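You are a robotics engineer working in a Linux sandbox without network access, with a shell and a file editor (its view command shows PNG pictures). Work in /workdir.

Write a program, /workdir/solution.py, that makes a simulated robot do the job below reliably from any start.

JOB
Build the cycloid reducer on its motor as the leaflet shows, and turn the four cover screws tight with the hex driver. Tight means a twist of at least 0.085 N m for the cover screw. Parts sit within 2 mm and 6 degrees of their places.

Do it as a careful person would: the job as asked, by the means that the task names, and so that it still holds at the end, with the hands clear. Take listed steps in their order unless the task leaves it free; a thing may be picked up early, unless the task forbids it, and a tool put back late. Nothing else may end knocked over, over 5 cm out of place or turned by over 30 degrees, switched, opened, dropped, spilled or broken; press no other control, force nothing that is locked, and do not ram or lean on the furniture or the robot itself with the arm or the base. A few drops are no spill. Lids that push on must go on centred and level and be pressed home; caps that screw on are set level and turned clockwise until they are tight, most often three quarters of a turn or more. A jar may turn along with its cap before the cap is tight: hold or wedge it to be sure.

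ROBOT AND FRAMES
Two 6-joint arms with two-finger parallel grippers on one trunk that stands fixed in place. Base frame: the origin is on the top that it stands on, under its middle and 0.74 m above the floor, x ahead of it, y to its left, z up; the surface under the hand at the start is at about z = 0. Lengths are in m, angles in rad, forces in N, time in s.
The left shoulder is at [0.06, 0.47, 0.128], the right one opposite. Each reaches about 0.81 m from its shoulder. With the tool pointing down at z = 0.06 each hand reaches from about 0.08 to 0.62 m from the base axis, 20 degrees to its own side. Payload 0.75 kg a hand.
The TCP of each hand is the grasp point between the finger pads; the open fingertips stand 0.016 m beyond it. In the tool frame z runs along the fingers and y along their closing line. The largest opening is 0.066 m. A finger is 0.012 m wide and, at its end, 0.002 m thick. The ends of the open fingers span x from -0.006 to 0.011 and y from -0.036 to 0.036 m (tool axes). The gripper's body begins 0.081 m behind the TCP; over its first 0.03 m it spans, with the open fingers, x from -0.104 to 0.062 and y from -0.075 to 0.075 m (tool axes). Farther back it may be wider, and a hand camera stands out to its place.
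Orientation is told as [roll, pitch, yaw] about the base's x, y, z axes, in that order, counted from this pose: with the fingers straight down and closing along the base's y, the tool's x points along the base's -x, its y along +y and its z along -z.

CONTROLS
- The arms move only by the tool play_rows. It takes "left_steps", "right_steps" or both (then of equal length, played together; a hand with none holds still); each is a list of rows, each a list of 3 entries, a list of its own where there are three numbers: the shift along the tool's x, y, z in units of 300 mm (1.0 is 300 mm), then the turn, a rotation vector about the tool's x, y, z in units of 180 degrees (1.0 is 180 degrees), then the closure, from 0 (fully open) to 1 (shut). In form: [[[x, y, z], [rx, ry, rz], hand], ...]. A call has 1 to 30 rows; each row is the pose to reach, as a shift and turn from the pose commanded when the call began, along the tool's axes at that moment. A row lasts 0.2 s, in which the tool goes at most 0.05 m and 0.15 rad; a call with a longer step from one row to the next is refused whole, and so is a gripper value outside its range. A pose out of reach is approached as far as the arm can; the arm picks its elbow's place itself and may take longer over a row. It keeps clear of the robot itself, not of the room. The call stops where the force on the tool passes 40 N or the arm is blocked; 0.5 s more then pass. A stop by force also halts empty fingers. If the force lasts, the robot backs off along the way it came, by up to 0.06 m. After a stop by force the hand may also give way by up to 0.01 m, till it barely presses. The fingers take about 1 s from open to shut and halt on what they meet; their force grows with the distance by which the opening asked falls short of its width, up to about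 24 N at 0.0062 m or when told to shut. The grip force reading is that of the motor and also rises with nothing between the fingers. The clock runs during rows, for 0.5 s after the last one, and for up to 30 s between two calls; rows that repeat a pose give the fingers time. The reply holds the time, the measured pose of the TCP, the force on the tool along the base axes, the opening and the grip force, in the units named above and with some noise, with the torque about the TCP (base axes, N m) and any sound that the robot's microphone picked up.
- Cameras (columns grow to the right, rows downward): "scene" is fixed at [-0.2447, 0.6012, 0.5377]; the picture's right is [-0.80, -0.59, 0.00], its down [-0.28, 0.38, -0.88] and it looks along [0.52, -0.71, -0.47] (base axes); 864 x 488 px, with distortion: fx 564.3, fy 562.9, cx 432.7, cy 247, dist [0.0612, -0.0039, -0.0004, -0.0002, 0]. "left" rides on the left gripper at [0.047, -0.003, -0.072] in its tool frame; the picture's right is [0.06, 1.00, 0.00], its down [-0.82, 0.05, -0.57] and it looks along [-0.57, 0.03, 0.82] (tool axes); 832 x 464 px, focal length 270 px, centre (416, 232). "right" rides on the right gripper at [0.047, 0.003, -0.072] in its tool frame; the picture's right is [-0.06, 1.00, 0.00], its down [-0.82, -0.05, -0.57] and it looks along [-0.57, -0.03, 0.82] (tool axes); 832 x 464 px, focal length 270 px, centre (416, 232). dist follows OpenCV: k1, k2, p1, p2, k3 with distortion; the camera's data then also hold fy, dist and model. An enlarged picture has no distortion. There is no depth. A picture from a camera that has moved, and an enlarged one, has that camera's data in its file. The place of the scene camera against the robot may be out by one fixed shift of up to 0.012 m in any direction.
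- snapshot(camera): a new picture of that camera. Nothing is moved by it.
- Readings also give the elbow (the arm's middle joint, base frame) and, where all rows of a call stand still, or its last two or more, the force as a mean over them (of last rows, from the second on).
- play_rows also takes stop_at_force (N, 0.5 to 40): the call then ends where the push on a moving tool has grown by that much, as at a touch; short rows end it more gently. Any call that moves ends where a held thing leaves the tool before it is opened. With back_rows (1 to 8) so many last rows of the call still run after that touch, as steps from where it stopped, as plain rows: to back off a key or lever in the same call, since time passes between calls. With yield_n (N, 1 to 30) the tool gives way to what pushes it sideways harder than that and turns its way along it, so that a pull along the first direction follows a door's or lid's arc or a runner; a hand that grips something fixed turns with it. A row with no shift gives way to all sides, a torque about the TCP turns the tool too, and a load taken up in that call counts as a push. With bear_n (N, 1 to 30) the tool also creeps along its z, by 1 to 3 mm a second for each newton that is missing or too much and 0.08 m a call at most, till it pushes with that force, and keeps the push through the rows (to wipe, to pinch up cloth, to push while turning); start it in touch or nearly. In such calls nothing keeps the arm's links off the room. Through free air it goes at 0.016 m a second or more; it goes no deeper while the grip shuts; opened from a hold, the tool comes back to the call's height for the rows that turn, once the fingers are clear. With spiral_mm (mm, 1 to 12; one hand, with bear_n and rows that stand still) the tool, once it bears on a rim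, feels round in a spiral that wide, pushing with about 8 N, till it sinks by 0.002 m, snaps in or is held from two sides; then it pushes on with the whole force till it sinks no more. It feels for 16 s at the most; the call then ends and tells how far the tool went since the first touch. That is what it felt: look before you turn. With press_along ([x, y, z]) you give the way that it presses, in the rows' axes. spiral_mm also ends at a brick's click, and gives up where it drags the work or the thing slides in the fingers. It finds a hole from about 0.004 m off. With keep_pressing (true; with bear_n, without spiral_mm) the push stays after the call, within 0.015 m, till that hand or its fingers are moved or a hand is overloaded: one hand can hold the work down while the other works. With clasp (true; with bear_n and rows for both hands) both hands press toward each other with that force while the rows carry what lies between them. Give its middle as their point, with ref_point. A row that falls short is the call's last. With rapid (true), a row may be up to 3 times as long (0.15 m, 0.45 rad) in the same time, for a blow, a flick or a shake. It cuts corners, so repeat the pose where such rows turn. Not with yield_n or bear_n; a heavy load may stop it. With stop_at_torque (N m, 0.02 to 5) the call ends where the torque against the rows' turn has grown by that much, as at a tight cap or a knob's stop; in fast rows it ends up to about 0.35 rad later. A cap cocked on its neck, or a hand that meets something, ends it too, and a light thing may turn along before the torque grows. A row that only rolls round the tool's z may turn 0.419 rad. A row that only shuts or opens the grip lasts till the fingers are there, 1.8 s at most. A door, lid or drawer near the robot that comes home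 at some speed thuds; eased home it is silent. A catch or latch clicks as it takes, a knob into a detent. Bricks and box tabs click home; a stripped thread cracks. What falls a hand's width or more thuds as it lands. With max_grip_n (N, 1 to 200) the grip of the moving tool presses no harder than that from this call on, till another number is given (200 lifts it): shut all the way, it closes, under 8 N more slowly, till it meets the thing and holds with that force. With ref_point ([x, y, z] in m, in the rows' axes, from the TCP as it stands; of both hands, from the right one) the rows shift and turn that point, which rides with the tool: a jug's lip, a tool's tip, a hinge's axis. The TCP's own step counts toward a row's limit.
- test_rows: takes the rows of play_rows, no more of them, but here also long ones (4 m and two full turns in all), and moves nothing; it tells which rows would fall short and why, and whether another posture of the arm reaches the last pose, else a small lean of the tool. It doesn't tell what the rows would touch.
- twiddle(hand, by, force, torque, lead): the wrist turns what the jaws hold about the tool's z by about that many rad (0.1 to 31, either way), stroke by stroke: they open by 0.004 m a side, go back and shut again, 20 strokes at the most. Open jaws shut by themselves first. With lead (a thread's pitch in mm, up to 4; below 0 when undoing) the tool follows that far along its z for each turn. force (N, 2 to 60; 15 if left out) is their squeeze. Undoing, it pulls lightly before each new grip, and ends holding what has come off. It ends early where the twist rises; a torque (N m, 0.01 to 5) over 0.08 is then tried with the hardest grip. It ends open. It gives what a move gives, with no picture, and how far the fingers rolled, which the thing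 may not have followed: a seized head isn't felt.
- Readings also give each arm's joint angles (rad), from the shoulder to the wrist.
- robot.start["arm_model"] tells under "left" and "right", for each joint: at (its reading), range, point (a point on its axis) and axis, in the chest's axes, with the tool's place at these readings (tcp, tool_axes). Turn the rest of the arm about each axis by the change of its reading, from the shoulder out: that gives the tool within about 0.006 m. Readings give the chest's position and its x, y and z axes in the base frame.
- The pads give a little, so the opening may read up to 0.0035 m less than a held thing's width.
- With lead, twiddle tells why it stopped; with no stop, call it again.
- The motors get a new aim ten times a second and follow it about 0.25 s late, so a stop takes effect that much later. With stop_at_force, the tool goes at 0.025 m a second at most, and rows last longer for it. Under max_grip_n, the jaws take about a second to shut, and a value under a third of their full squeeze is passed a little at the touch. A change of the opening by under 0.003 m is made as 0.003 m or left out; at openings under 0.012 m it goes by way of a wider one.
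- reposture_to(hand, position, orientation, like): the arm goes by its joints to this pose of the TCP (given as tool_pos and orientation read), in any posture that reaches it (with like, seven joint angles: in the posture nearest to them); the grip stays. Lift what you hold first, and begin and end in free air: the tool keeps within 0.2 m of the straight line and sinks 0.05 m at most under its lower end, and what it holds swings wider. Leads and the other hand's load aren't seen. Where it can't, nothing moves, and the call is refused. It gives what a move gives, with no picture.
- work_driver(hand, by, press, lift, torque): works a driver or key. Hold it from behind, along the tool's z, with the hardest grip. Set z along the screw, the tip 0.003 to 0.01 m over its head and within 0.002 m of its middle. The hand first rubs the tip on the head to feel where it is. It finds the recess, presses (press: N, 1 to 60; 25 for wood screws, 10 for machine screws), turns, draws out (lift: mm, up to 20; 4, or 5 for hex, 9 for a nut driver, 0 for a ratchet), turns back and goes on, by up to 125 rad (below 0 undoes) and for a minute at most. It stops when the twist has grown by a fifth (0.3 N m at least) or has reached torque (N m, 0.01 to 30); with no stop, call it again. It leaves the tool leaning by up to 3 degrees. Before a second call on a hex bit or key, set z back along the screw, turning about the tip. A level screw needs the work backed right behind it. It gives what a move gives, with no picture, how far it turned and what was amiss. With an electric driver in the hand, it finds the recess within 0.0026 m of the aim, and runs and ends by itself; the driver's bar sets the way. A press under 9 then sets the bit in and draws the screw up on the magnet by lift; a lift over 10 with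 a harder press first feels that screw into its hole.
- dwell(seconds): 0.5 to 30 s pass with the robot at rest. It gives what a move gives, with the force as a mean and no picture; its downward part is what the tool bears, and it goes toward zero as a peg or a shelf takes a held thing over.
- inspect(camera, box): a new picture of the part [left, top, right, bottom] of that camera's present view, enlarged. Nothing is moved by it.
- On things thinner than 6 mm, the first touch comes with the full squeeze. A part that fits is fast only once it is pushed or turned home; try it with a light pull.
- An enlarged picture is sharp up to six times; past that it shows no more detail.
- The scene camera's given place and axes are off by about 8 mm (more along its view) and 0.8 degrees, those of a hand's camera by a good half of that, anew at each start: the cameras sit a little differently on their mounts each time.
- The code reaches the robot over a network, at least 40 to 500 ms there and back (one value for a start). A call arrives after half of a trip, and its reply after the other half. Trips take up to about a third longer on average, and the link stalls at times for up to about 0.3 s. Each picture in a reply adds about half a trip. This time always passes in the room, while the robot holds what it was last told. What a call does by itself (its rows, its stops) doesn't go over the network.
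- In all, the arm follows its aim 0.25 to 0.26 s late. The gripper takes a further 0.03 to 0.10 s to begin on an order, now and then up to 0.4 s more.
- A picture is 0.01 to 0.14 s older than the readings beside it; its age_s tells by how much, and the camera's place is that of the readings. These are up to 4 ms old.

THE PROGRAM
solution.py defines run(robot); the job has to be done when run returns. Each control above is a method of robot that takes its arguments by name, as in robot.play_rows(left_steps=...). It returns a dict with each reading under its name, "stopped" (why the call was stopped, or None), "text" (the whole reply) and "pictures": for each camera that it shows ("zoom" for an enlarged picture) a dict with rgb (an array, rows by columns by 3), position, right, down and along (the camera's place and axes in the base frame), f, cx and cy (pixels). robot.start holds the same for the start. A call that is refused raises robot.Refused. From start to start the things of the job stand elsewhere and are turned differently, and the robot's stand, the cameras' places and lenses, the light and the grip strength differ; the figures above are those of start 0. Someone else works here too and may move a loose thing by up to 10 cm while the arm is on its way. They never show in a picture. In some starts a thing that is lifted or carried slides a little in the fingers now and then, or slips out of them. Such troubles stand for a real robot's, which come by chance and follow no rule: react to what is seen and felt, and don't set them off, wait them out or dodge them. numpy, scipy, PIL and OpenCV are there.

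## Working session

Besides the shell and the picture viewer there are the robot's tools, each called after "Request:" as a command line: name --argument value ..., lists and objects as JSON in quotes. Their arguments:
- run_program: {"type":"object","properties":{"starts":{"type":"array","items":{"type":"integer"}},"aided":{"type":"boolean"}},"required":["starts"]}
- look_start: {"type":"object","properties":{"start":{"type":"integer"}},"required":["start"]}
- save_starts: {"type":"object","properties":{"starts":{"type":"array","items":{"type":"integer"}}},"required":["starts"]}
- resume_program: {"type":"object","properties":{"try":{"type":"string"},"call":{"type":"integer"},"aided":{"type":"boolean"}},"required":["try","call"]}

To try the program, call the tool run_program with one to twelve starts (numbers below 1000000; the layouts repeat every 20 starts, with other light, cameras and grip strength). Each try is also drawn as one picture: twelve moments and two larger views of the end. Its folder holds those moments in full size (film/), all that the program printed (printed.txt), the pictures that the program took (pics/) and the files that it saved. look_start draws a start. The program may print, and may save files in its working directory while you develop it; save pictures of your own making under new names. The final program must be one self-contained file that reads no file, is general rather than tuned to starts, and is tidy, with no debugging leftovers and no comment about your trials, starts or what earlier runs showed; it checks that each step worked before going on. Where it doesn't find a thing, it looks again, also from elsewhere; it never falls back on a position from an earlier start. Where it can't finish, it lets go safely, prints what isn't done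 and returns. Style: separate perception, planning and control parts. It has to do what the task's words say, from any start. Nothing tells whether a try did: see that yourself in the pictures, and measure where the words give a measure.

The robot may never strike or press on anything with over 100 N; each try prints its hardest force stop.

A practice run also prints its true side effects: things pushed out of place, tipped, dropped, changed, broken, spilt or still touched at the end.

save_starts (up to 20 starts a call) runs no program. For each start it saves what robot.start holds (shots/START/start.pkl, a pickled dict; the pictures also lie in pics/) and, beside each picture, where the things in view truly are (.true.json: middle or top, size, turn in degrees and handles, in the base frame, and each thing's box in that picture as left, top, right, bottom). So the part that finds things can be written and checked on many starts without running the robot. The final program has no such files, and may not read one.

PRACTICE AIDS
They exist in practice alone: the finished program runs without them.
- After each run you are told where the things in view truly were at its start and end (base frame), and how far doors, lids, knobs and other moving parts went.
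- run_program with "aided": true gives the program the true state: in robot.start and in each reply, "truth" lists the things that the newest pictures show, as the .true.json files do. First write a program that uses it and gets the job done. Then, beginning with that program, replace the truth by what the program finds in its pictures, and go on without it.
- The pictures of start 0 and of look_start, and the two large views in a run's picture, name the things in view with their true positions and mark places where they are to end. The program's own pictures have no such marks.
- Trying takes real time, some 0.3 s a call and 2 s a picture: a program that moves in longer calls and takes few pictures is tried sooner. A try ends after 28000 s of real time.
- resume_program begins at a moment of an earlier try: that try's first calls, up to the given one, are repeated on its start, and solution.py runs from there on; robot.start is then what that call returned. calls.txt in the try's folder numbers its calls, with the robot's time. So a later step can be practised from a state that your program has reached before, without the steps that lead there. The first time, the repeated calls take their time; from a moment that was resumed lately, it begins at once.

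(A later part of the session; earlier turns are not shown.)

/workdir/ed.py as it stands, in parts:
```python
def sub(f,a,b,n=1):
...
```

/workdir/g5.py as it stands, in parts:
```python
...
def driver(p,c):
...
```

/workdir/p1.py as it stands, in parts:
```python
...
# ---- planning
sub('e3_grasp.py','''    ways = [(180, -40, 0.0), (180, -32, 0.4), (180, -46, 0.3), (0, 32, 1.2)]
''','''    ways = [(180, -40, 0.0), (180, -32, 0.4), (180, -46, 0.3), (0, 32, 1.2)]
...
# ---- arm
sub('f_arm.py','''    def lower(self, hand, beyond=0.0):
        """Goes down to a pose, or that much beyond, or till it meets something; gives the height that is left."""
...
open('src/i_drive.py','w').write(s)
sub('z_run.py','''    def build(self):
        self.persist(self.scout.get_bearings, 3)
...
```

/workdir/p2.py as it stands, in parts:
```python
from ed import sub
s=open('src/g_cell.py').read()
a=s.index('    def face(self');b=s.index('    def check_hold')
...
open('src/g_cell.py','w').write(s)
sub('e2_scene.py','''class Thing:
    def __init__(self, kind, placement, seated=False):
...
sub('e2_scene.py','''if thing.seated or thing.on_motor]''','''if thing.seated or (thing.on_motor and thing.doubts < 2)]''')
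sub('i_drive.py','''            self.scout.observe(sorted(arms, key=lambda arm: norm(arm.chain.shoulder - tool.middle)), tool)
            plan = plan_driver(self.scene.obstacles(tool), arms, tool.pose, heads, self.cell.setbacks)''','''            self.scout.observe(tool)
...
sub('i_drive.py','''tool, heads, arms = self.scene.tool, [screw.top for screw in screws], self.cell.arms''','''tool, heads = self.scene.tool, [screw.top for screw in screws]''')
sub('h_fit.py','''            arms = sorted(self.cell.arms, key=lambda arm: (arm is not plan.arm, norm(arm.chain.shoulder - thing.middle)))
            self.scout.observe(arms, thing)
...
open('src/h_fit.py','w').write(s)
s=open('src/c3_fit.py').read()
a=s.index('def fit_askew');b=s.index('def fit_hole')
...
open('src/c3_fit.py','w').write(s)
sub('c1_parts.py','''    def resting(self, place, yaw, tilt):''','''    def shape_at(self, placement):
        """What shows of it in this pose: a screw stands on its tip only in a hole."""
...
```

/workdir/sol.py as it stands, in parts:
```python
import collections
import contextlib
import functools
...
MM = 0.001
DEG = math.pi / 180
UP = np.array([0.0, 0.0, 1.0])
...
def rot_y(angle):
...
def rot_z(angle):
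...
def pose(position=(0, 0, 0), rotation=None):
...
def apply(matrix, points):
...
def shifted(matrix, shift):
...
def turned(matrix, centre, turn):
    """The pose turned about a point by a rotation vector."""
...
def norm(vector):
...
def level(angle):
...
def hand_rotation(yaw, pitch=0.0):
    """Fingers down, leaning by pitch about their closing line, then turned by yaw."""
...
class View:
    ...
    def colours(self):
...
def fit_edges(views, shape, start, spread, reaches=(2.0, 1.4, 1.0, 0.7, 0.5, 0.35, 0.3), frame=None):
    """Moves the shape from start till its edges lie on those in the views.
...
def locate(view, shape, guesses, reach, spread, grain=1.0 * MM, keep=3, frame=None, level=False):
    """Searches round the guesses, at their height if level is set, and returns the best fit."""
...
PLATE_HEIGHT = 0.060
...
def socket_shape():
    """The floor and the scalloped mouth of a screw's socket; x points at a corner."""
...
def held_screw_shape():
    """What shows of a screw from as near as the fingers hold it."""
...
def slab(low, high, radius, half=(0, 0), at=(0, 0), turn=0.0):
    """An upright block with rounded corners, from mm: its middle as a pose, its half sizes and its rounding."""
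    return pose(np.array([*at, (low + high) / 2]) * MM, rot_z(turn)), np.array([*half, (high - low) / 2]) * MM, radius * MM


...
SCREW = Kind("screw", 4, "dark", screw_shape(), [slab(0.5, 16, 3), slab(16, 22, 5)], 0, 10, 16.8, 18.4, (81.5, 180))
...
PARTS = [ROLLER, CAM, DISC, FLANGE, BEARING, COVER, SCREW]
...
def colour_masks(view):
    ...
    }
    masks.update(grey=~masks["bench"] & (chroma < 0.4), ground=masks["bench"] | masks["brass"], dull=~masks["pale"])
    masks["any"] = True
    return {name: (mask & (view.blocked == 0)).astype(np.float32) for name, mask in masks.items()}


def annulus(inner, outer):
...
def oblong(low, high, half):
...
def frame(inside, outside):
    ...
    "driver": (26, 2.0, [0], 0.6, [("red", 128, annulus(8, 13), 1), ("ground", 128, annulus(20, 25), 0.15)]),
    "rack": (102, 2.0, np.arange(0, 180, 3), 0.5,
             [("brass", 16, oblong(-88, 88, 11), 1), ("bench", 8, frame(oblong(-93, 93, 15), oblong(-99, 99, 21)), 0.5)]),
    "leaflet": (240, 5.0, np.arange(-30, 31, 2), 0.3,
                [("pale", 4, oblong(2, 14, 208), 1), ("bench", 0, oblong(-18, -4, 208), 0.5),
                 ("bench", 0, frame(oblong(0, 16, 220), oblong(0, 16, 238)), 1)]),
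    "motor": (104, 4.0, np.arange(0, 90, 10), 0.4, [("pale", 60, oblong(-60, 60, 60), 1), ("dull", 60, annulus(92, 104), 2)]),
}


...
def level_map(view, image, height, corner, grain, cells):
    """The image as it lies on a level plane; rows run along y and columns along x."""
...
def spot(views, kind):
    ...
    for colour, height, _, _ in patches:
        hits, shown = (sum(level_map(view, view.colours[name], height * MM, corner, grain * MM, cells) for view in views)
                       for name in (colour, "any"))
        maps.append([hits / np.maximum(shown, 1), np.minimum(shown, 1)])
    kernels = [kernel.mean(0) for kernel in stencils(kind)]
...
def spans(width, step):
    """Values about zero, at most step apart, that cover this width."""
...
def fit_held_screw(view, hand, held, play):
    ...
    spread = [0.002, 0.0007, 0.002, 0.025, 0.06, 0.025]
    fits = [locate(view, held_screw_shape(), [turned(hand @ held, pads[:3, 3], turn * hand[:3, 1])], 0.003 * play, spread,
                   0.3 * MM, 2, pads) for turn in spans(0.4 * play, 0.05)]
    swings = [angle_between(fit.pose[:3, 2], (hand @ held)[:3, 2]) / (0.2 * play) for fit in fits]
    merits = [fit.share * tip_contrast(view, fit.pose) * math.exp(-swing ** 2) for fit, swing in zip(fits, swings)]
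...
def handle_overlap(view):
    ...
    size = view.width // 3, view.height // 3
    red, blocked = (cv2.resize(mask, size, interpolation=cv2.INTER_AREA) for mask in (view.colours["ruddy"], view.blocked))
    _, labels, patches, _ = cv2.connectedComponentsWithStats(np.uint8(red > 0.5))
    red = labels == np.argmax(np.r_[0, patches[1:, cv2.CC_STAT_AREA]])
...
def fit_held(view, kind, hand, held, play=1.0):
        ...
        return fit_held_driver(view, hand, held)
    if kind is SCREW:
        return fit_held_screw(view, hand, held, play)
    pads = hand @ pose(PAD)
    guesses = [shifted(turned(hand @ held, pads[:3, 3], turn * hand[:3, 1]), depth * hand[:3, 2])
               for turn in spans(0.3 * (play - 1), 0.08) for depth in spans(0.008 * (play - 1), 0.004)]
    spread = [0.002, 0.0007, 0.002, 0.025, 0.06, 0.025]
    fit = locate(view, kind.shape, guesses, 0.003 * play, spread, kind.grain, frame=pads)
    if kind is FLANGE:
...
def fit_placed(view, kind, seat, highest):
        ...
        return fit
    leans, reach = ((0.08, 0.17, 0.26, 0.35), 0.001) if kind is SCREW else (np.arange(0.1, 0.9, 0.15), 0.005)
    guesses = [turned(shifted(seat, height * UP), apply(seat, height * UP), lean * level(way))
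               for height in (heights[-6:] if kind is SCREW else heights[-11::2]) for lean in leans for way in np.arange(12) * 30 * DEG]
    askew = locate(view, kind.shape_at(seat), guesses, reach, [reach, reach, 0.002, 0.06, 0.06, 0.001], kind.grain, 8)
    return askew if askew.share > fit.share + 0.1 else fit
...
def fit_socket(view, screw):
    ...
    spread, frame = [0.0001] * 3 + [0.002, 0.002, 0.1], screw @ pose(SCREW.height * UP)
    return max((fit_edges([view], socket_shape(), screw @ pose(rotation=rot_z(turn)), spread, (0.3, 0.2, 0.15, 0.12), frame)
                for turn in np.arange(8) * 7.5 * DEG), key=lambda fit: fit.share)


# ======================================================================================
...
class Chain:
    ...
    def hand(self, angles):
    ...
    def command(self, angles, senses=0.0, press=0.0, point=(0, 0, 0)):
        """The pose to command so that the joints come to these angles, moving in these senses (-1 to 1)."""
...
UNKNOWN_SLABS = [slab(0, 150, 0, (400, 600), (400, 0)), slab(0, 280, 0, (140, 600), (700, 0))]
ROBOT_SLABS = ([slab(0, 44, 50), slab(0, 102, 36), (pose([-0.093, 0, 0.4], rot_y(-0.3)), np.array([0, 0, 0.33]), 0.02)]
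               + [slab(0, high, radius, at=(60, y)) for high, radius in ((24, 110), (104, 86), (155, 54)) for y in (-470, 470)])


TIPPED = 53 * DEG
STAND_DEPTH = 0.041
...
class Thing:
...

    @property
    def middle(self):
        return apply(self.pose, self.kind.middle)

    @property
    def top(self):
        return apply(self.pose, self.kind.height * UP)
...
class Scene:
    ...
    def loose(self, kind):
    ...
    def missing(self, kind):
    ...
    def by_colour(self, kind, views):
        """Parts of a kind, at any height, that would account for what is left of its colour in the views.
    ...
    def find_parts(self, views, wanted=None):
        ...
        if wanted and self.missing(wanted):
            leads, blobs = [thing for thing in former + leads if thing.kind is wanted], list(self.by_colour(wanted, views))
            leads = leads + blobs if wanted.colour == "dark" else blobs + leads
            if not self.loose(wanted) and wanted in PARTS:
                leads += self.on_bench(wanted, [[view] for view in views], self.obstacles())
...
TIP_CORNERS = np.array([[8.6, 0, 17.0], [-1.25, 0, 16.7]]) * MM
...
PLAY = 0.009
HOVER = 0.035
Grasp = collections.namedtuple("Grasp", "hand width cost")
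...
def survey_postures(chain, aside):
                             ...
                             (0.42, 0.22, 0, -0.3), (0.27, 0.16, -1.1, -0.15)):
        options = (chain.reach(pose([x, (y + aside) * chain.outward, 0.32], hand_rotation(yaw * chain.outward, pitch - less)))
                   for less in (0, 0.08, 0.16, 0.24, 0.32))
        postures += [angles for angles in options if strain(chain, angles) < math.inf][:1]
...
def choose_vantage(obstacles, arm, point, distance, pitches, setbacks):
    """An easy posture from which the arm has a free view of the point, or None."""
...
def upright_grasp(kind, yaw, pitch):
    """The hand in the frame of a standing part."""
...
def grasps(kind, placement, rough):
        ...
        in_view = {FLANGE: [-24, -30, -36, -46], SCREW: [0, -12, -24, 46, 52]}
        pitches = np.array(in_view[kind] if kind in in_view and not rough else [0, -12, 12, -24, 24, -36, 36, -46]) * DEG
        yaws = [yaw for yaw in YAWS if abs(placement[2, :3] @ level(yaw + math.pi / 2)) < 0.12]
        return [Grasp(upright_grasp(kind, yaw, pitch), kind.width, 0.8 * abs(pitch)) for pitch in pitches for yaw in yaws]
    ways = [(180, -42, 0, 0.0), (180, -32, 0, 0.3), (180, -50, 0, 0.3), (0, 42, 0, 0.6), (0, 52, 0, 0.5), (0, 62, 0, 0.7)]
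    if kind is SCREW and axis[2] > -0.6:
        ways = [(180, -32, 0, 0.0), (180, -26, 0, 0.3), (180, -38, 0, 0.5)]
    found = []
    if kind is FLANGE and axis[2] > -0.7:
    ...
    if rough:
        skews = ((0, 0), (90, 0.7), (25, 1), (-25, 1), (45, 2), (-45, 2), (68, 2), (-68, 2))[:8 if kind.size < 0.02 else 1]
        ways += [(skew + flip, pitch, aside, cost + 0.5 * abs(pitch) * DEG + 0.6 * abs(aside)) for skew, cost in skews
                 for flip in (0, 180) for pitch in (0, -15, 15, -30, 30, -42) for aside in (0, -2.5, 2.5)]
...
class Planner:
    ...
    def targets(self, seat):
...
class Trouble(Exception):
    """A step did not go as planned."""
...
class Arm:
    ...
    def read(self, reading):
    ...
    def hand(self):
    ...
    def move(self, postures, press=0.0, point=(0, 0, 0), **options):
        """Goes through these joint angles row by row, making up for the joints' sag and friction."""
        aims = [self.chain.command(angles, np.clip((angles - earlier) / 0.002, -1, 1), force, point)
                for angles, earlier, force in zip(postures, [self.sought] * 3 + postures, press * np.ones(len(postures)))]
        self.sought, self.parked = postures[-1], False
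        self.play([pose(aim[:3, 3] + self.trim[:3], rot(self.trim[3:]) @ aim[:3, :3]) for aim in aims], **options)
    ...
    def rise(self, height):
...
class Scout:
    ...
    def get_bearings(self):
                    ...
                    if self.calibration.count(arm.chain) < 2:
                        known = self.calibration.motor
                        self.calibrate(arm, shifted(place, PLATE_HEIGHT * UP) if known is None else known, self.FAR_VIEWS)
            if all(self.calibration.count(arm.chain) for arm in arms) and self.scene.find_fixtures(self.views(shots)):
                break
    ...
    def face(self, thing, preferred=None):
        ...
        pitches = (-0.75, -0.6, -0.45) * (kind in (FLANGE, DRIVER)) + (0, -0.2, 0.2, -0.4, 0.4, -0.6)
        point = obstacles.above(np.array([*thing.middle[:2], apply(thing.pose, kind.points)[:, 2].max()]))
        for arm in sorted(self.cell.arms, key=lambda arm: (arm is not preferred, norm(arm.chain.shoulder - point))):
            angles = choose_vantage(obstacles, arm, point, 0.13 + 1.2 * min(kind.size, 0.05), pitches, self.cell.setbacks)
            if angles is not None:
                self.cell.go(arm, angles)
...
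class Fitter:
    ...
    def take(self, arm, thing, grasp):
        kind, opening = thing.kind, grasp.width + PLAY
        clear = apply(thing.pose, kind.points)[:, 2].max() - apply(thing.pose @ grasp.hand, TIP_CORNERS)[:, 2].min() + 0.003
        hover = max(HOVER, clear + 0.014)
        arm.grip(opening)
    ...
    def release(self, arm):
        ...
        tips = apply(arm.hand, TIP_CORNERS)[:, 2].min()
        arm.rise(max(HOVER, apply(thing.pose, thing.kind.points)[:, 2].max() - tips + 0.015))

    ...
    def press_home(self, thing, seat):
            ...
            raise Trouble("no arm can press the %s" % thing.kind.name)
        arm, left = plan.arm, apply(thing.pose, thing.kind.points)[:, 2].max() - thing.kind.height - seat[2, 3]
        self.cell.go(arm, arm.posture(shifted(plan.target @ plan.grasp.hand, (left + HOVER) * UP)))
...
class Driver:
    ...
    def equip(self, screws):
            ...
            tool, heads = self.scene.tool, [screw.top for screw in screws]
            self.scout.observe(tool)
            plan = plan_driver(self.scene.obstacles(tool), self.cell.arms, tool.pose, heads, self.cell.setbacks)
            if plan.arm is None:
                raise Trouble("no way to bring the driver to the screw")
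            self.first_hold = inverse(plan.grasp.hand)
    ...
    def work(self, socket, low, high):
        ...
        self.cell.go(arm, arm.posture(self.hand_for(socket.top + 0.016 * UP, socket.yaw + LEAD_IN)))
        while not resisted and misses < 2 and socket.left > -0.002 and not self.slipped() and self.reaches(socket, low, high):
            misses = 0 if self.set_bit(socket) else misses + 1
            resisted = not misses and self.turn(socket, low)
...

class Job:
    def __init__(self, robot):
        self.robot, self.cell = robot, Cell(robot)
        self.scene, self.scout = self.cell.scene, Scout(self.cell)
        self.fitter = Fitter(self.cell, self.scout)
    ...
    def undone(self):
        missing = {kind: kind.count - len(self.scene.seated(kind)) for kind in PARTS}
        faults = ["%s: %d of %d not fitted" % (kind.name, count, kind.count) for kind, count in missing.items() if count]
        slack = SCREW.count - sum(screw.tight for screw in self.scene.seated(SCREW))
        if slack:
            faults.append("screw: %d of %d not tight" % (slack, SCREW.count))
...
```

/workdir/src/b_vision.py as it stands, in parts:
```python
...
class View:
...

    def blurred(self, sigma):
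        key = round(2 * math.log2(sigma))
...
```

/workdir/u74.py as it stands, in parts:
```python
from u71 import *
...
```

```bash
cd /workdir && cat > /tmp/e1.py <<'EOF'
from ed import sub
sub('a_math.py','''import collections
''','''"""Builds the cycloid reducer on its motor and tightens the four cover screws with the hex driver.

Perception finds things by their colours and then fits edge models to enlarged hand-camera pictures.
Planning models the arms and the scene, and chooses views, grasps and routes.
Control moves the arms, checks each step by sight and by touch, and raises Trouble where one went wrong.
"""

import collections
''')
sub('c1_parts.py','''    return pose(np.array([*at, (low + high) / 2]) * MM, rot_z(turn)), np.array([*half, (high - low) / 2]) * MM, radius * MM
''','''    middle = pose(np.array([*at, (low + high) / 2]) * MM, rot_z(turn))
    return middle, np.array([*half, (high - low) / 2]) * MM, radius * MM
''')
sub('c2_spot.py','''    "rack": (102, 2.0, np.arange(0, 180, 3), 0.5,
             [("brass", 16, oblong(-88, 88, 11), 1), ("bench", 8, frame(oblong(-93, 93, 15), oblong(-99, 99, 21)), 0.5)]),
''','''    "rack": (102, 2.0, np.arange(0, 180, 3), 0.5,
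             [("brass", 16, oblong(-88, 88, 11), 1),
              ("bench", 8, frame(oblong(-93, 93, 15), oblong(-99, 99, 21)), 0.5)]),
''')
sub('c2_spot.py','''    "motor": (104, 4.0, np.arange(0, 90, 10), 0.4, [("pale", 60, oblong(-60, 60, 60), 1), ("dull", 60, annulus(92, 104), 2)]),
''','''    "motor": (104, 4.0, np.arange(0, 90, 10), 0.4,
              [("pale", 60, oblong(-60, 60, 60), 1), ("dull", 60, annulus(92, 104), 2)]),
''')
sub('c2_spot.py','''        hits, shown = (sum(level_map(view, view.colours[name], height * MM, corner, grain * MM, cells) for view in views)
                       for name in (colour, "any"))
''','''        hits, shown = (sum(level_map(view, view.colours[name], height * MM, corner, grain * MM, cells)
                           for view in views) for name in (colour, "any"))
''')
sub('c3_fit.py','''    fits = [locate(view, held_screw_shape(), [turned(hand @ held, pads[:3, 3], turn * hand[:3, 1])], 0.003 * play, spread,
                   0.3 * MM, 2, pads) for turn in spans(0.4 * play, 0.05)]
''','''    guesses = [turned(hand @ held, pads[:3, 3], turn * hand[:3, 1]) for turn in spans(0.4 * play, 0.05)]
    fits = [locate(view, held_screw_shape(), [guess], 0.003 * play, spread, 0.3 * MM, 2, pads) for guess in guesses]
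''')
sub('c3_fit.py','''    red, blocked = (cv2.resize(mask, size, interpolation=cv2.INTER_AREA) for mask in (view.colours["ruddy"], view.blocked))
''','''    red = cv2.resize(view.colours["ruddy"], size, interpolation=cv2.INTER_AREA)
    blocked = cv2.resize(view.blocked, size, interpolation=cv2.INTER_AREA)
''')
sub('c3_fit.py','''    leans, reach = ((0.08, 0.17, 0.26, 0.35), 0.001) if kind is SCREW else (np.arange(0.1, 0.9, 0.15), 0.005)
    guesses = [turned(shifted(seat, height * UP), apply(seat, height * UP), lean * level(way))
               for height in (heights[-6:] if kind is SCREW else heights[-11::2]) for lean in leans for way in np.arange(12) * 30 * DEG]
''','''    if kind is SCREW:
        heights, leans, reach = heights[-6:], (0.08, 0.17, 0.26, 0.35), 0.001
    else:
        heights, leans, reach = heights[-11::2], np.arange(0.1, 0.9, 0.15), 0.005
    guesses = [turned(shifted(seat, height * UP), apply(seat, height * UP), lean * level(way))
               for height in heights for lean in leans for way in np.arange(12) * 30 * DEG]
''')
sub('c3_fit.py','''    return max((fit_edges([view], socket_shape(), screw @ pose(rotation=rot_z(turn)), spread, (0.3, 0.2, 0.15, 0.12), frame)
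                for turn in np.arange(8) * 7.5 * DEG), key=lambda fit: fit.share)

''','''    starts = (screw @ pose(rotation=rot_z(turn)) for turn in np.arange(8) * 7.5 * DEG)
    return max((fit_edges([view], socket_shape(), start, spread, (0.3, 0.2, 0.15, 0.12), frame) for start in starts),
               key=lambda fit: fit.share)


''')
sub('e2_scene.py','''ROBOT_SLABS = ([slab(0, 44, 50), slab(0, 102, 36), (pose([-0.093, 0, 0.4], rot_y(-0.3)), np.array([0, 0, 0.33]), 0.02)]
               + [slab(0, high, radius, at=(60, y)) for high, radius in ((24, 110), (104, 86), (155, 54)) for y in (-470, 470)])


''','''ROBOT_SLABS = [slab(0, 44, 50), slab(0, 102, 36), (pose([-0.093, 0, 0.4], rot_y(-0.3)), np.array([0, 0, 0.33]), 0.02)]
ROBOT_SLABS += [slab(0, high, radius, at=(60, y))
                for high, radius in ((24, 110), (104, 86), (155, 54)) for y in (-470, 470)]

''')
sub('e2_scene.py','''            leads, blobs = [thing for thing in former + leads if thing.kind is wanted], list(self.by_colour(wanted, views))
''','''            leads = [thing for thing in former + leads if thing.kind is wanted]
            blobs = list(self.by_colour(wanted, views))
''')
sub('e2_scene.py','''            if not self.loose(wanted) and wanted in PARTS:''','''            if not self.loose(wanted):''')
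sub('e3_grasp.py','''        options = (chain.reach(pose([x, (y + aside) * chain.outward, 0.32], hand_rotation(yaw * chain.outward, pitch - less)))
''','''        place = [x, (y + aside) * chain.outward, 0.32]
        options = (chain.reach(pose(place, hand_rotation(yaw * chain.outward, pitch - less)))
''')
sub('e3_grasp.py','''        pitches = np.array(in_view[kind] if kind in in_view and not rough else [0, -12, 12, -24, 24, -36, 36, -46]) * DEG
''','''        pitches = in_view[kind] if kind in in_view and not rough else [0, -12, 12, -24, 24, -36, 36, -46]
''')
sub('e3_grasp.py','''        return [Grasp(upright_grasp(kind, yaw, pitch), kind.width, 0.8 * abs(pitch)) for pitch in pitches for yaw in yaws]
    ways = [(180, -42, 0, 0.0), (180, -32, 0, 0.3), (180, -50, 0, 0.3), (0, 42, 0, 0.6), (0, 52, 0, 0.5), (0, 62, 0, 0.7)]
''','''        return [Grasp(upright_grasp(kind, yaw, pitch), kind.width, 0.8 * abs(pitch))
                for pitch in np.radians(pitches) for yaw in yaws]
    ways = [(180, -42, 0, 0.0), (180, -32, 0, 0.3), (180, -50, 0, 0.3),
            (0, 42, 0, 0.6), (0, 52, 0, 0.5), (0, 62, 0, 0.7)]
''')
sub('e3_grasp.py','''        skews = ((0, 0), (90, 0.7), (25, 1), (-25, 1), (45, 2), (-45, 2), (68, 2), (-68, 2))[:8 if kind.size < 0.02 else 1]
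''','''        skews = [(0, 0)] + [(90, 0.7), (25, 1), (-25, 1), (45, 2), (-45, 2), (68, 2), (-68, 2)] * int(kind.size < 0.02)
''')
sub('f_arm.py','''        aims = [self.chain.command(angles, np.clip((angles - earlier) / 0.002, -1, 1), force, point)
                for angles, earlier, force in zip(postures, [self.sought] * 3 + postures, press * np.ones(len(postures)))]
''','''        rows = zip(postures, [self.sought] * 3 + postures, press * np.ones(len(postures)))
        aims = [self.chain.command(angles, np.clip((angles - earlier) / 0.002, -1, 1), force, point)
                for angles, earlier, force in rows]
''')
sub('g_cell.py','''                        known = self.calibration.motor
                        self.calibrate(arm, shifted(place, PLATE_HEIGHT * UP) if known is None else known, self.FAR_VIEWS)
''','''                        known, seen = self.calibration.motor, shifted(place, PLATE_HEIGHT * UP)
                        self.calibrate(arm, seen if known is None else known, self.FAR_VIEWS)
''')
sub('g_cell.py','''        for arm in sorted(self.cell.arms, key=lambda arm: (arm is not preferred, norm(arm.chain.shoulder - point))):
            angles = choose_vantage(obstacles, arm, point, 0.13 + 1.2 * min(kind.size, 0.05), pitches, self.cell.setbacks)
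''','''        distance = 0.13 + 1.2 * min(kind.size, 0.05)
        for arm in sorted(self.cell.arms, key=lambda arm: (arm is not preferred, norm(arm.chain.shoulder - point))):
            angles = choose_vantage(obstacles, arm, point, distance, pitches, self.cell.setbacks)
''')
sub('h_fit.py','''        kind, opening = thing.kind, grasp.width + PLAY
        clear = apply(thing.pose, kind.points)[:, 2].max() - apply(thing.pose @ grasp.hand, TIP_CORNERS)[:, 2].min() + 0.003
''','''        """Looks at a thing once more from just above, grips it, and lifts it."""
        kind, opening = thing.kind, grasp.width + PLAY
        clear = thing.highest - apply(thing.pose @ grasp.hand, TIP_CORNERS)[:, 2].min() + 0.003
''')
sub('h_fit.py','''        arm.rise(max(HOVER, apply(thing.pose, thing.kind.points)[:, 2].max() - tips + 0.015))''','''        arm.rise(max(HOVER, thing.highest - tips + 0.015))''')
sub('h_fit.py','''plan.arm, apply(thing.pose, thing.kind.points)[:, 2].max() - thing.kind.height''','''plan.arm, thing.highest - thing.kind.height''')
sub('g_cell.py','''apply(thing.pose, kind.points)[:, 2].max()]))''','''thing.highest]))''')
sub('e2_scene.py','''    @property
    def on_motor(self):''','''    @property
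    def highest(self):
        return apply(self.pose, self.kind.points)[:, 2].max()

    @property
    def on_motor(self):''')
sub('i_drive.py','''        while not resisted and misses < 2 and socket.left > -0.002 and not self.slipped() and self.reaches(socket, low, high):
''','''        while not (resisted or misses > 1 or socket.left < -0.002 or self.slipped()) and self.reaches(socket, low, high):
''')
sub('i_drive.py','''            self.scout.observe(tool)
''','''            self.scout.observe(tool)
            if tool.tipped:
                raise Trouble("the driver has fallen over")
''')
sub('z_run.py','''        faults = ["%s: %d of %d not fitted" % (kind.name, count, kind.count) for kind, count in missing.items() if count]
''','''        faults = ["%s: %d of %d not fitted" % (kind.name, count, kind.count)
                  for kind, count in missing.items() if count]
''')
sub('z_run.py','''class Job:
    def __init__''','''class Job:
    """Takes the leaflet's steps in their order.  unsure is set after trouble, till the bench was looked over anew."""

    def __init__''')
EOF
PYTHONPATH=. python3 /tmp/e1.py && python3 build.py && awk 'length>120{print FILENAME": "FNR": "$0}' src/*.py; cat > lint.py <<'EOF'
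import ast,re,sys
s=open('/workdir/sol.py').read();t=ast.parse(s)
words=re.findall(r'[A-Za-z_]\w*',s)
import collections;c=collections.Counter(words)
for n in ast.walk(t):
    if isinstance(n,(ast.FunctionDef,ast.ClassDef)) and c[n.name]<2 and not n.name.startswith('__'): print('unused',n.name)
    if isinstance(n,ast.FunctionDef):
        st={x.id for x in ast.walk(n) if isinstance(x,ast.Name) and isinstance(x.ctx,ast.Store)}|{a.arg for a in n.args.args}
        ld={x.id for x in ast.walk(n) if isinstance(x,ast.Name) and isinstance(x.ctx,ast.Load)}
        for v in st-ld-{'_','self'}: print('unused local',n.name,v)
for n in t.body:
    if isinstance(n,ast.Assign):
        for x in ast.walk(n.targets[0]):
            if isinstance(x,ast.Name) and c[x.id]<2: print('unused const',x.id)
attrs=collections.Counter((x.attr,type(x.ctx).__name__) for x in ast.walk(t) if isinstance(x,ast.Attribute))
for (a,k) in attrs:
    if k=='Store' and not attrs.get((a,'Load')): print('unused attr',a)
L=s.split('\n')
for i,l in enumerate(L):
    if re.match(r'(def |class |@|# ====)',l) and i>2 and not (L[i-1]=='' and L[i-2]=='' and L[i-3]!='') and not L[i-1].startswith(('@','#')): print('blank lines',i+1,L[i+1][:50])
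EOF
python3 lint.py; grep -n '#' sol.py | grep -v '=====' 
```

```text
src/i_drive.py: 222:         while not (resisted or misses > 1 or socket.left < -0.002 or self.slipped()) and self.reaches(socket, low, high):
blank lines 20 # Geometry.  A pose is a 4 x 4 matrix; lengths are
blank lines 975 # Planning: the arm's chain of joints
blank lines 1446 # Planning: views and grasps
blank lines 2310 # Control: driving the screws
blank lines 2558 # The job
21:# Geometry.  A pose is a 4 x 4 matrix; lengths are in m and angles in rad.
129:# Perception: pictures, edge models and their fit
401:# Perception: the parts of the kit.  The motor's frame lies on its plate, x toward the first pin.
575:# Perception: the own fingers, and things on the bench by their colours
646:# kind: half its size and the grain (mm), the turns to try, the least score, and its patches,
647:# each with colour, height (mm), region and weight.
757:# Perception: the exact pose of one thing in a close view
976:# Planning: the arm's chain of joints
1126:# Planning: keeping clear of things
1254:# Planning: what stands where
1447:# Planning: views and grasps
1708:# Planning: the driver's grasp and its strokes
1760:# Control: one arm with its hand and camera
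1854:        if not self.aim_known or self.astray():  # an overload between calls resets the command without a word
1950:# Control: both arms in the scene, and going to look at things
2124:# Control: taking, setting down and fitting
2156:        if kind is BEARING and thing.on_motor:  # caught askew, it would lift the flange: turn it level first
2311:# Control: driving the screws
2559:# The job
```

```bash
cd /workdir && cat > build.py <<'EOF'
import glob
open('/workdir/sol.py','w').write('\n\n\n'.join(open(f).read().strip() for f in sorted(glob.glob('/workdir/src/*.py')))+'\n')
EOF
cat > /tmp/e1.py <<'EOF'
from ed import sub
sub('i_drive.py','''        while not (resisted or misses > 1 or socket.left < -0.002 or self.slipped()) and self.reaches(socket, low, high):
''','''        while (not resisted and misses < 2 and socket.left > -0.002
               and not self.slipped() and self.reaches(socket, low, high)):
''')
sub('b_vision.py','''    def blurred(self, sigma):''','''    def mask(self, colour):
        return np.float32(self.colours[colour] & (self.blocked == 0))

    def blurred(self, sigma):''')
sub('c2_spot.py','''    masks.update(grey=~masks["bench"] & (chroma < 0.4), ground=masks["bench"] | masks["brass"], dull=~masks["pale"])
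    masks["any"] = True
    return {name: (mask & (view.blocked == 0)).astype(np.float32) for name, mask in masks.items()}
''','''    masks.update(grey=~masks["bench"] & (chroma < 0.4), ground=masks["bench"] | masks["brass"], dull=~masks["pale"])
    return masks | {"any": True}
''')
import re,glob
for f in glob.glob('/workdir/src/*.py'):
    s=open(f).read();t=re.sub(r'view\.colours\[([^\]]*)\]',r'view.mask(\1)',s)
    if t!=s: open(f,'w').write(t);print(f)
EOF
PYTHONPATH=. python3 /tmp/e1.py && python3 build.py && python3 lint.py; grep -n 'colours\|\.mask(' sol.py; awk 'length>120{print FILENAME": "FNR": "$0}' sol.py; cat u51.py; /usr/bin/time -v python3 u51.py 2>&1 | grep -v '^\s' | tail -24; python3 u74.py; python3 u76.py 'runs/077_start196/fits/0[0-3]*.pkl';  python3 u76.py "$(ls -d runs/077_* | head -1)/fits/*driver*.pkl" | tail -8
```

```text
/workdir/src/c2_spot.py
/workdir/src/c3_fit.py
/workdir/src/e2_scene.py
blank lines 20 # Geometry.  A pose is a 4 x 4 matrix; lengths are
3:Perception finds things by their colours and then fits edge models to enlarged hand-camera pictures.
188:    def colours(self):
192:        return np.float32(self.colours[colour] & (self.blocked == 0))
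578:# Perception: the own fingers, and things on the bench by their colours
718:        hits, shown = (sum(level_map(view, view.mask(name), height * MM, corner, grain * MM, cells)
820:    return (view.mask(kind.colour) * cover).sum() / ((view.mask("any") * cover).sum() + 1)
874:    red = cv2.resize(view.mask("ruddy"), size, interpolation=cv2.INTER_AREA)
963:    colours = view.sample(view.project(apply(seat, np.dstack([across, along, np.full(along.shape, CAM.height)]))))
964:    fall = gaussian_filter1d(colours[..., 0] - colours[..., 1], 4, order=1)
1412:        masks = [view.mask(kind.colour) * (1 - view.outline(known, 0.008)) for view in views]
from u2 import *
import sol
for n in range(20):
    V,T,M=load(n);S=Scene();ok=S.find_fixtures(V);S.fixtures['motor']=M;t0=time.time();S.find_parts(V);e=[]
    for k in PARTS:
        tr=[t for kk,t in T if kk==k.name]
        if len(S.loose(k))!=k.count: print(n,'MISSING',k.name)
        for t in S.loose(k): e.append(min(norm(t.middle-u['centre']) for u in tr))
    o=[]
    cover=S.obstacles();brass=Obstacles(placed(RACK_SLABS,S.fixtures["rack"])+placed(STAND_SLABS,S.fixtures["stand"]));o.append([round(brass.distances(t.middle[None]*(1,1,.25)).min()*1000) for t in S.loose(ROLLER)])
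    for k in PARTS:
        tr=[t for kk,t in T if kk==k.name];fp=[];tp=collections.Counter()
        for v in V:
            for s,p in spot([v],k.name):
                pt=p[:3,3]+.007*UP;d=[norm((pt-u['centre'])[:2]) for u in tr]
                if min(d)<max(k.size,.012): tp[int(np.argmin(d))]=max(tp[int(np.argmin(d))],s)
                elif not cover.hides(pt,v.camera[:3,3]) and v.shows(v.project(pt))[0]: fp.append(round(brass.distances(p[None,:3,3]+.002*UP).min()*1000))
        if fp or len(tp)<len(tr): o.append((k.name,len(tp),round(min(tp.values()),2),sorted(fp)[-5:]))
    print(n,ok,'max err %.1f'%(max(e)*1000),o,flush=True)
bash: line 1036: /usr/bin/time: No such file or directory
[array([ 300., -121.,    8.])]
[array([390., 104.,  68.]), array([378., 119.,  98.]), array([366., 134., 122.])]
[array([395., 103.,  52.])]
[array([390., 104.,  68.]), array([375., 116., 107.]), array([423.,  89.,   8.])]
[array([390., 104.,  71.])]
[array([393., 104.,  68.]), array([384., 122.,  89.]), array([423.,  59.,   8.])]
motor 17 0.828 0.826  d90 0.00
fallen_roller 6 0.915 0.911  d90 0.02
resting_roller 5 0.950 0.950  d90 0.02
held_roller 3 0.927 0.920  d90 0.02
assembly 3 0.790 0.793  d90 0.01
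placed_roller 3 0.897 0.899  d90 0.01
077_start175/fits/193_held_driver.pkl 0.69 -> 0.63 moved 2.1 0
fallen_driver 1 0.670 0.681  d90 0.01
resting_driver 2 0.395 0.410  d90 0.05
held_driver 74 0.706 0.704  d90 0.02
```

```bash
cd /workdir && grep -h 'resting_driver' runs/07[0-9]*/log.txt | awk '{split($4,a,"/"); print a[1]}' | sort | tr '\n' ' '; echo; grep -h 'fallen_driver' runs/07[0-9]*/log.txt | awk '{split($4,a,"/"); print a[1]}' | sort | tr '\n' ' '; echo;  grep -h 'held_driver' runs/07[5-9]*/log.txt | awk '{split($4,a,"/"); print a[1]}' | sort | head -30| tr '\n' ' '; echo; for k in held_flange placed_flange resting_flange held_cover held_disc held_bearing held_screw placed_screw placed_bearing placed_cover placed_disc placed_cam; do echo -n "$k: "; grep -h "_$k" runs/07[0-9]*/log.txt runs/083*/log.txt | awk '{split($4,a,"/"); print a[1]}' | sort | head -14| tr '\n' ' '; echo; done; python3 u51.py 2>&1 | cut -c1-150
```

```text
0.37 0.37 0.38 0.41 0.41 0.42 0.42 0.43 0.44 0.46 0.46 0.46 0.47 0.47 0.47 0.48 0.48 0.49 0.49 0.49 0.49 0.50 0.50 0.51 0.52 0.53 0.53 0.53 0.53 0.54 0.54 0.54 0.54 0.55 0.56 0.56 0.56 0.57 0.57 0.57 0.57 0.57 0.59 0.59 0.59 0.59 0.59 0.59 0.60 0.60 0.60 0.61 0.61 0.61 0.61 0.61 0.61 0.62 0.62 0.63 0.63 0.63 0.63 0.64 0.64 0.65 0.65 0.65 0.65 0.66 0.66 0.66 0.66 0.67 0.67 0.67 0.67 0.68 0.68 0.68 0.69 0.69 0.69 0.69 0.69 0.70 0.70 0.70 0.70 0.70 0.70 0.71 0.71 0.71 0.71 0.72 0.72 0.72 0.72 0.72 0.73 0.73 0.74 0.74 0.74 0.74 0.75 0.75 0.75 0.75 0.76 0.76 0.76 0.76 0.77 0.77 0.77 0.77 0.77 0.78 0.78 0.79 0.81 
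0.61 0.62 0.62 0.63 0.63 0.63 0.63 0.64 0.64 0.65 0.65 0.65 0.66 0.66 0.66 0.66 0.66 0.66 0.66 0.66 0.66 0.67 0.67 0.67 0.67 0.67 0.67 0.67 0.67 0.68 0.68 0.68 0.68 0.68 0.68 0.68 0.68 0.68 0.68 0.68 0.68 0.68 0.69 0.69 0.69 0.69 0.69 0.69 0.69 0.69 0.69 0.69 0.69 0.70 0.70 0.70 0.70 0.70 0.70 0.70 0.71 0.71 0.72 0.72 0.83 
0.23 0.24 0.24 0.25 0.26 0.26 0.27 0.27 0.27 0.32 0.33 0.35 0.36 0.36 0.37 0.37 0.37 0.37 0.37 0.37 0.38 0.39 0.39 0.40 0.40 0.46 0.46 0.49 0.50 0.52 
held_flange: 0.13 0.21 0.48 0.48 0.53 0.53 0.53 0.53 0.53 0.53 0.53 0.54 0.54 0.54 
placed_flange: 0.14 0.53 0.55 0.55 0.57 0.58 0.59 0.60 0.60 0.61 0.62 0.63 0.63 0.63 
resting_flange: 0.50 0.54 0.57 0.57 0.59 0.59 0.60 0.60 0.60 0.60 0.60 0.61 0.62 0.62 
held_cover: 0.20 0.31 0.68 0.69 0.70 0.70 0.73 0.75 0.76 0.76 0.76 0.77 0.77 0.78 
held_disc: 0.16 0.16 0.80 0.82 0.82 0.82 0.83 0.83 0.83 0.84 0.85 0.85 0.85 0.86 
held_bearing: 0.39 0.59 0.59 0.62 0.64 0.65 0.65 0.69 0.69 0.70 0.70 0.74 0.74 0.74 
held_screw: 0.45 0.45 0.58 0.62 0.62 0.65 0.65 0.66 0.67 0.67 0.67 0.67 0.68 0.68 
placed_screw: 0.09 0.10 0.15 0.15 0.19 0.20 0.38 0.83 0.90 0.92 0.93 0.93 0.94 0.94 
placed_bearing: 0.12 0.13 0.14 0.46 0.52 0.53 0.54 0.54 0.54 0.55 0.57 0.58 0.58 0.59 
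placed_cover: 0.22 0.78 0.80 0.80 0.80 0.81 0.82 0.82 0.83 0.83 0.83 0.85 0.85 0.86 
placed_disc: 0.81 0.84 0.84 0.84 0.84 0.85 0.85 0.85 0.85 0.85 0.86 0.86 0.86 0.86 
placed_cam: 0.77 0.78 0.81 0.81 0.82 0.82 0.82 0.84 0.84 0.84 0.84 0.85 0.87 0.87 
0 True max err 1.8 [[292, 464, 353, 335, 169, 223, 303], ('roller', 7, 0.98, [-2, -2, -2, -2, -2]), ('flange', 1, 1.0, [241, 688])]
1 True max err 3.0 [[293, 211, 405, 427, 90, 185, 330], ('roller', 7, 1.0, [-2, -2, -2, -2, 1]), ('flange', 1, 1.0, [536])]
2 True max err 2.8 [[294, 424, 37, 457, 522, 113, 29], ('roller', 7, 1.0, [-2, -2, -2, -2, -2])]
3 True max err 2.5 [[332, 357, 370, 380, 496, 564, 92], ('roller', 7, 0.97, [-2, -2, -2, -2, -2]), ('flange', 1, 1.0, [271, 600])]
4 True max err 3.2 [[292, 275, 417, 190, 286, 332, 326], ('roller', 7, 1.0, [-2, -2, -2, -2, -2])]
5 True max err 2.1 [[399, 461, 404, 467, 215, 535, 52], ('roller', 7, 0.99, [-2, -2, -2, -1, 1])]
6 True max err 1.8 [[346, 474, 137, 539, 439, 238, 267], ('roller', 7, 0.98, [-2, -2, 0, 2, 3])]
7 True max err 2.2 [[276, 321, 329, 403, 75, 169, 322], ('roller', 7, 0.99, [-2, -2, -2, 1, 2]), ('flange', 1, 1.0, [276])]
8 True max err 2.6 [[89, 241, 276, 523, 522, 334, 330], ('roller', 7, 1.0, [-2, -2, -2, -2, -2]), ('flange', 1, 1.0, [642])]
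9 True max err 2.6 [[281, 315, 412, 458, 330, 528, 324], ('roller', 7, 0.87, [-2, -2, -2, -2, -1])]
10 True max err 3.4 [[332, 430, 288, 240, 316, 231, 526], ('roller', 7, 0.82, [-2, -2, -1, -1, 0]), ('flange', 1, 1.0, [575, 688])]
11 True max err 3.2 [[371, 299, 483, 464, 257, 271, 385], ('roller', 7, 0.99, [-2, -2, -2, -2, -2]), ('flange', 1, 1.0, [600])]
12 True max err 2.5 [[382, 310, 587, 109, 165, 240, 477], ('roller', 7, 0.95, [-2, -2, -2, -2, -2])]
13 True max err 2.2 [[390, 324, 161, 294, 216, 215, 251], ('roller', 7, 0.63, [-2, -2, -2, -2, -2]), ('flange', 1, 1.0, [306])]
14 True max err 2.7 [[49, 406, 274, 419, 357, 380, 341], ('roller', 7, 0.6, [-2, -2, -2, -2, -2]), ('flange', 1, 1.0, [277])]
15 True max err 1.9 [[84, 136, 486, 317, 268, 147, 328], ('roller', 7, 0.99, [-2, -2, -2, -2, -2]), ('flange', 1, 1.0, [632])]
16 True max err 2.6 [[159, 281, 460, 351, 501, 531, 351], ('roller', 7, 0.95, [-2, -2, -2, 2, 2])]
17 True max err 1.9 [[356, 287, 428, 544, 192, 187, 194], ('roller', 7, 0.68, [-2, -2, -2, -2, -2])]
18 True max err 2.7 [[498, 406, 163, 136, 252, 293, 394], ('roller', 7, 0.77, [-2, -2, -2, -2, 1]), ('screw', 4, 0.92, [261, 271])]
19 True max err 3.1 [[471, 272, 529, 193, 270, 291, 372], ('roller', 7, 0.96, [-2, -2, -2, -2, -2]), ('flange', 1, 1.0, [648])]
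```

```bash
cd /workdir && python3 build.py && python3 lint.py; wc -l sol.py; cp -r src v/src_084; grep -n "0\.35" src/*.py; free -m; df -h . | tail -1
```

```text
blank lines 20 # Geometry.  A pose is a 4 x 4 matrix; lengths are
2674 sol.py
src/b_vision.py:195:def fit_edges(views, shape, start, spread, reaches=(2.0, 1.4, 1.0, 0.7, 0.5, 0.35, 0.3), frame=None):
src/c2_spot.py:39:        "brass": (np.abs(hue + 73) < 18) & (chroma > 0.35),
src/c2_spot.py:42:        "ruddy": (np.abs(hue - 3) < 22) & (chroma > 0.35),
src/c2_spot.py:76:    "cam": (22, 1.5, [0], 0.35, [("red", 17, annulus(7, 11), 1), ("ground", 8, annulus(17, 21), 1)]),
src/c3_fit.py:177:    return max((fit_edges([view], shape, shifted(seat, height * UP), spread, (1.4, 1.0, 0.7, 0.5, 0.35, 0.3), frame)
src/c3_fit.py:188:        heights, leans, reach = heights[-6:], (0.08, 0.17, 0.26, 0.35), 0.001
src/e1_plan.py:117:    middles = [[]] + [[tuple(np.r_[base, -0.35, 1.6, 0, 1.6, (start[5] + goal[5]) / 2])]
src/f_arm.py:121:        for extra, gain in ((0.009, 0.8), (0.004, 0.5), (0.0, 0.35)):
src/f_arm.py:133:        self.last_free, leeway = self.hand, 0.35 * firm * self.chain.backlash(self.angles)
src/h_fit.py:20:        if fit.share < (0.35 if kind in (FLANGE, DRIVER) else 0.5):
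src/i_drive.py:130:        if fit.share < 0.35:
               total        used        free      shared  buff/cache   available
Mem:            3984         430        3100          13         749        3554
Swap:              0           0           0
/dev/vda        252G   17G   65G  21% /
```

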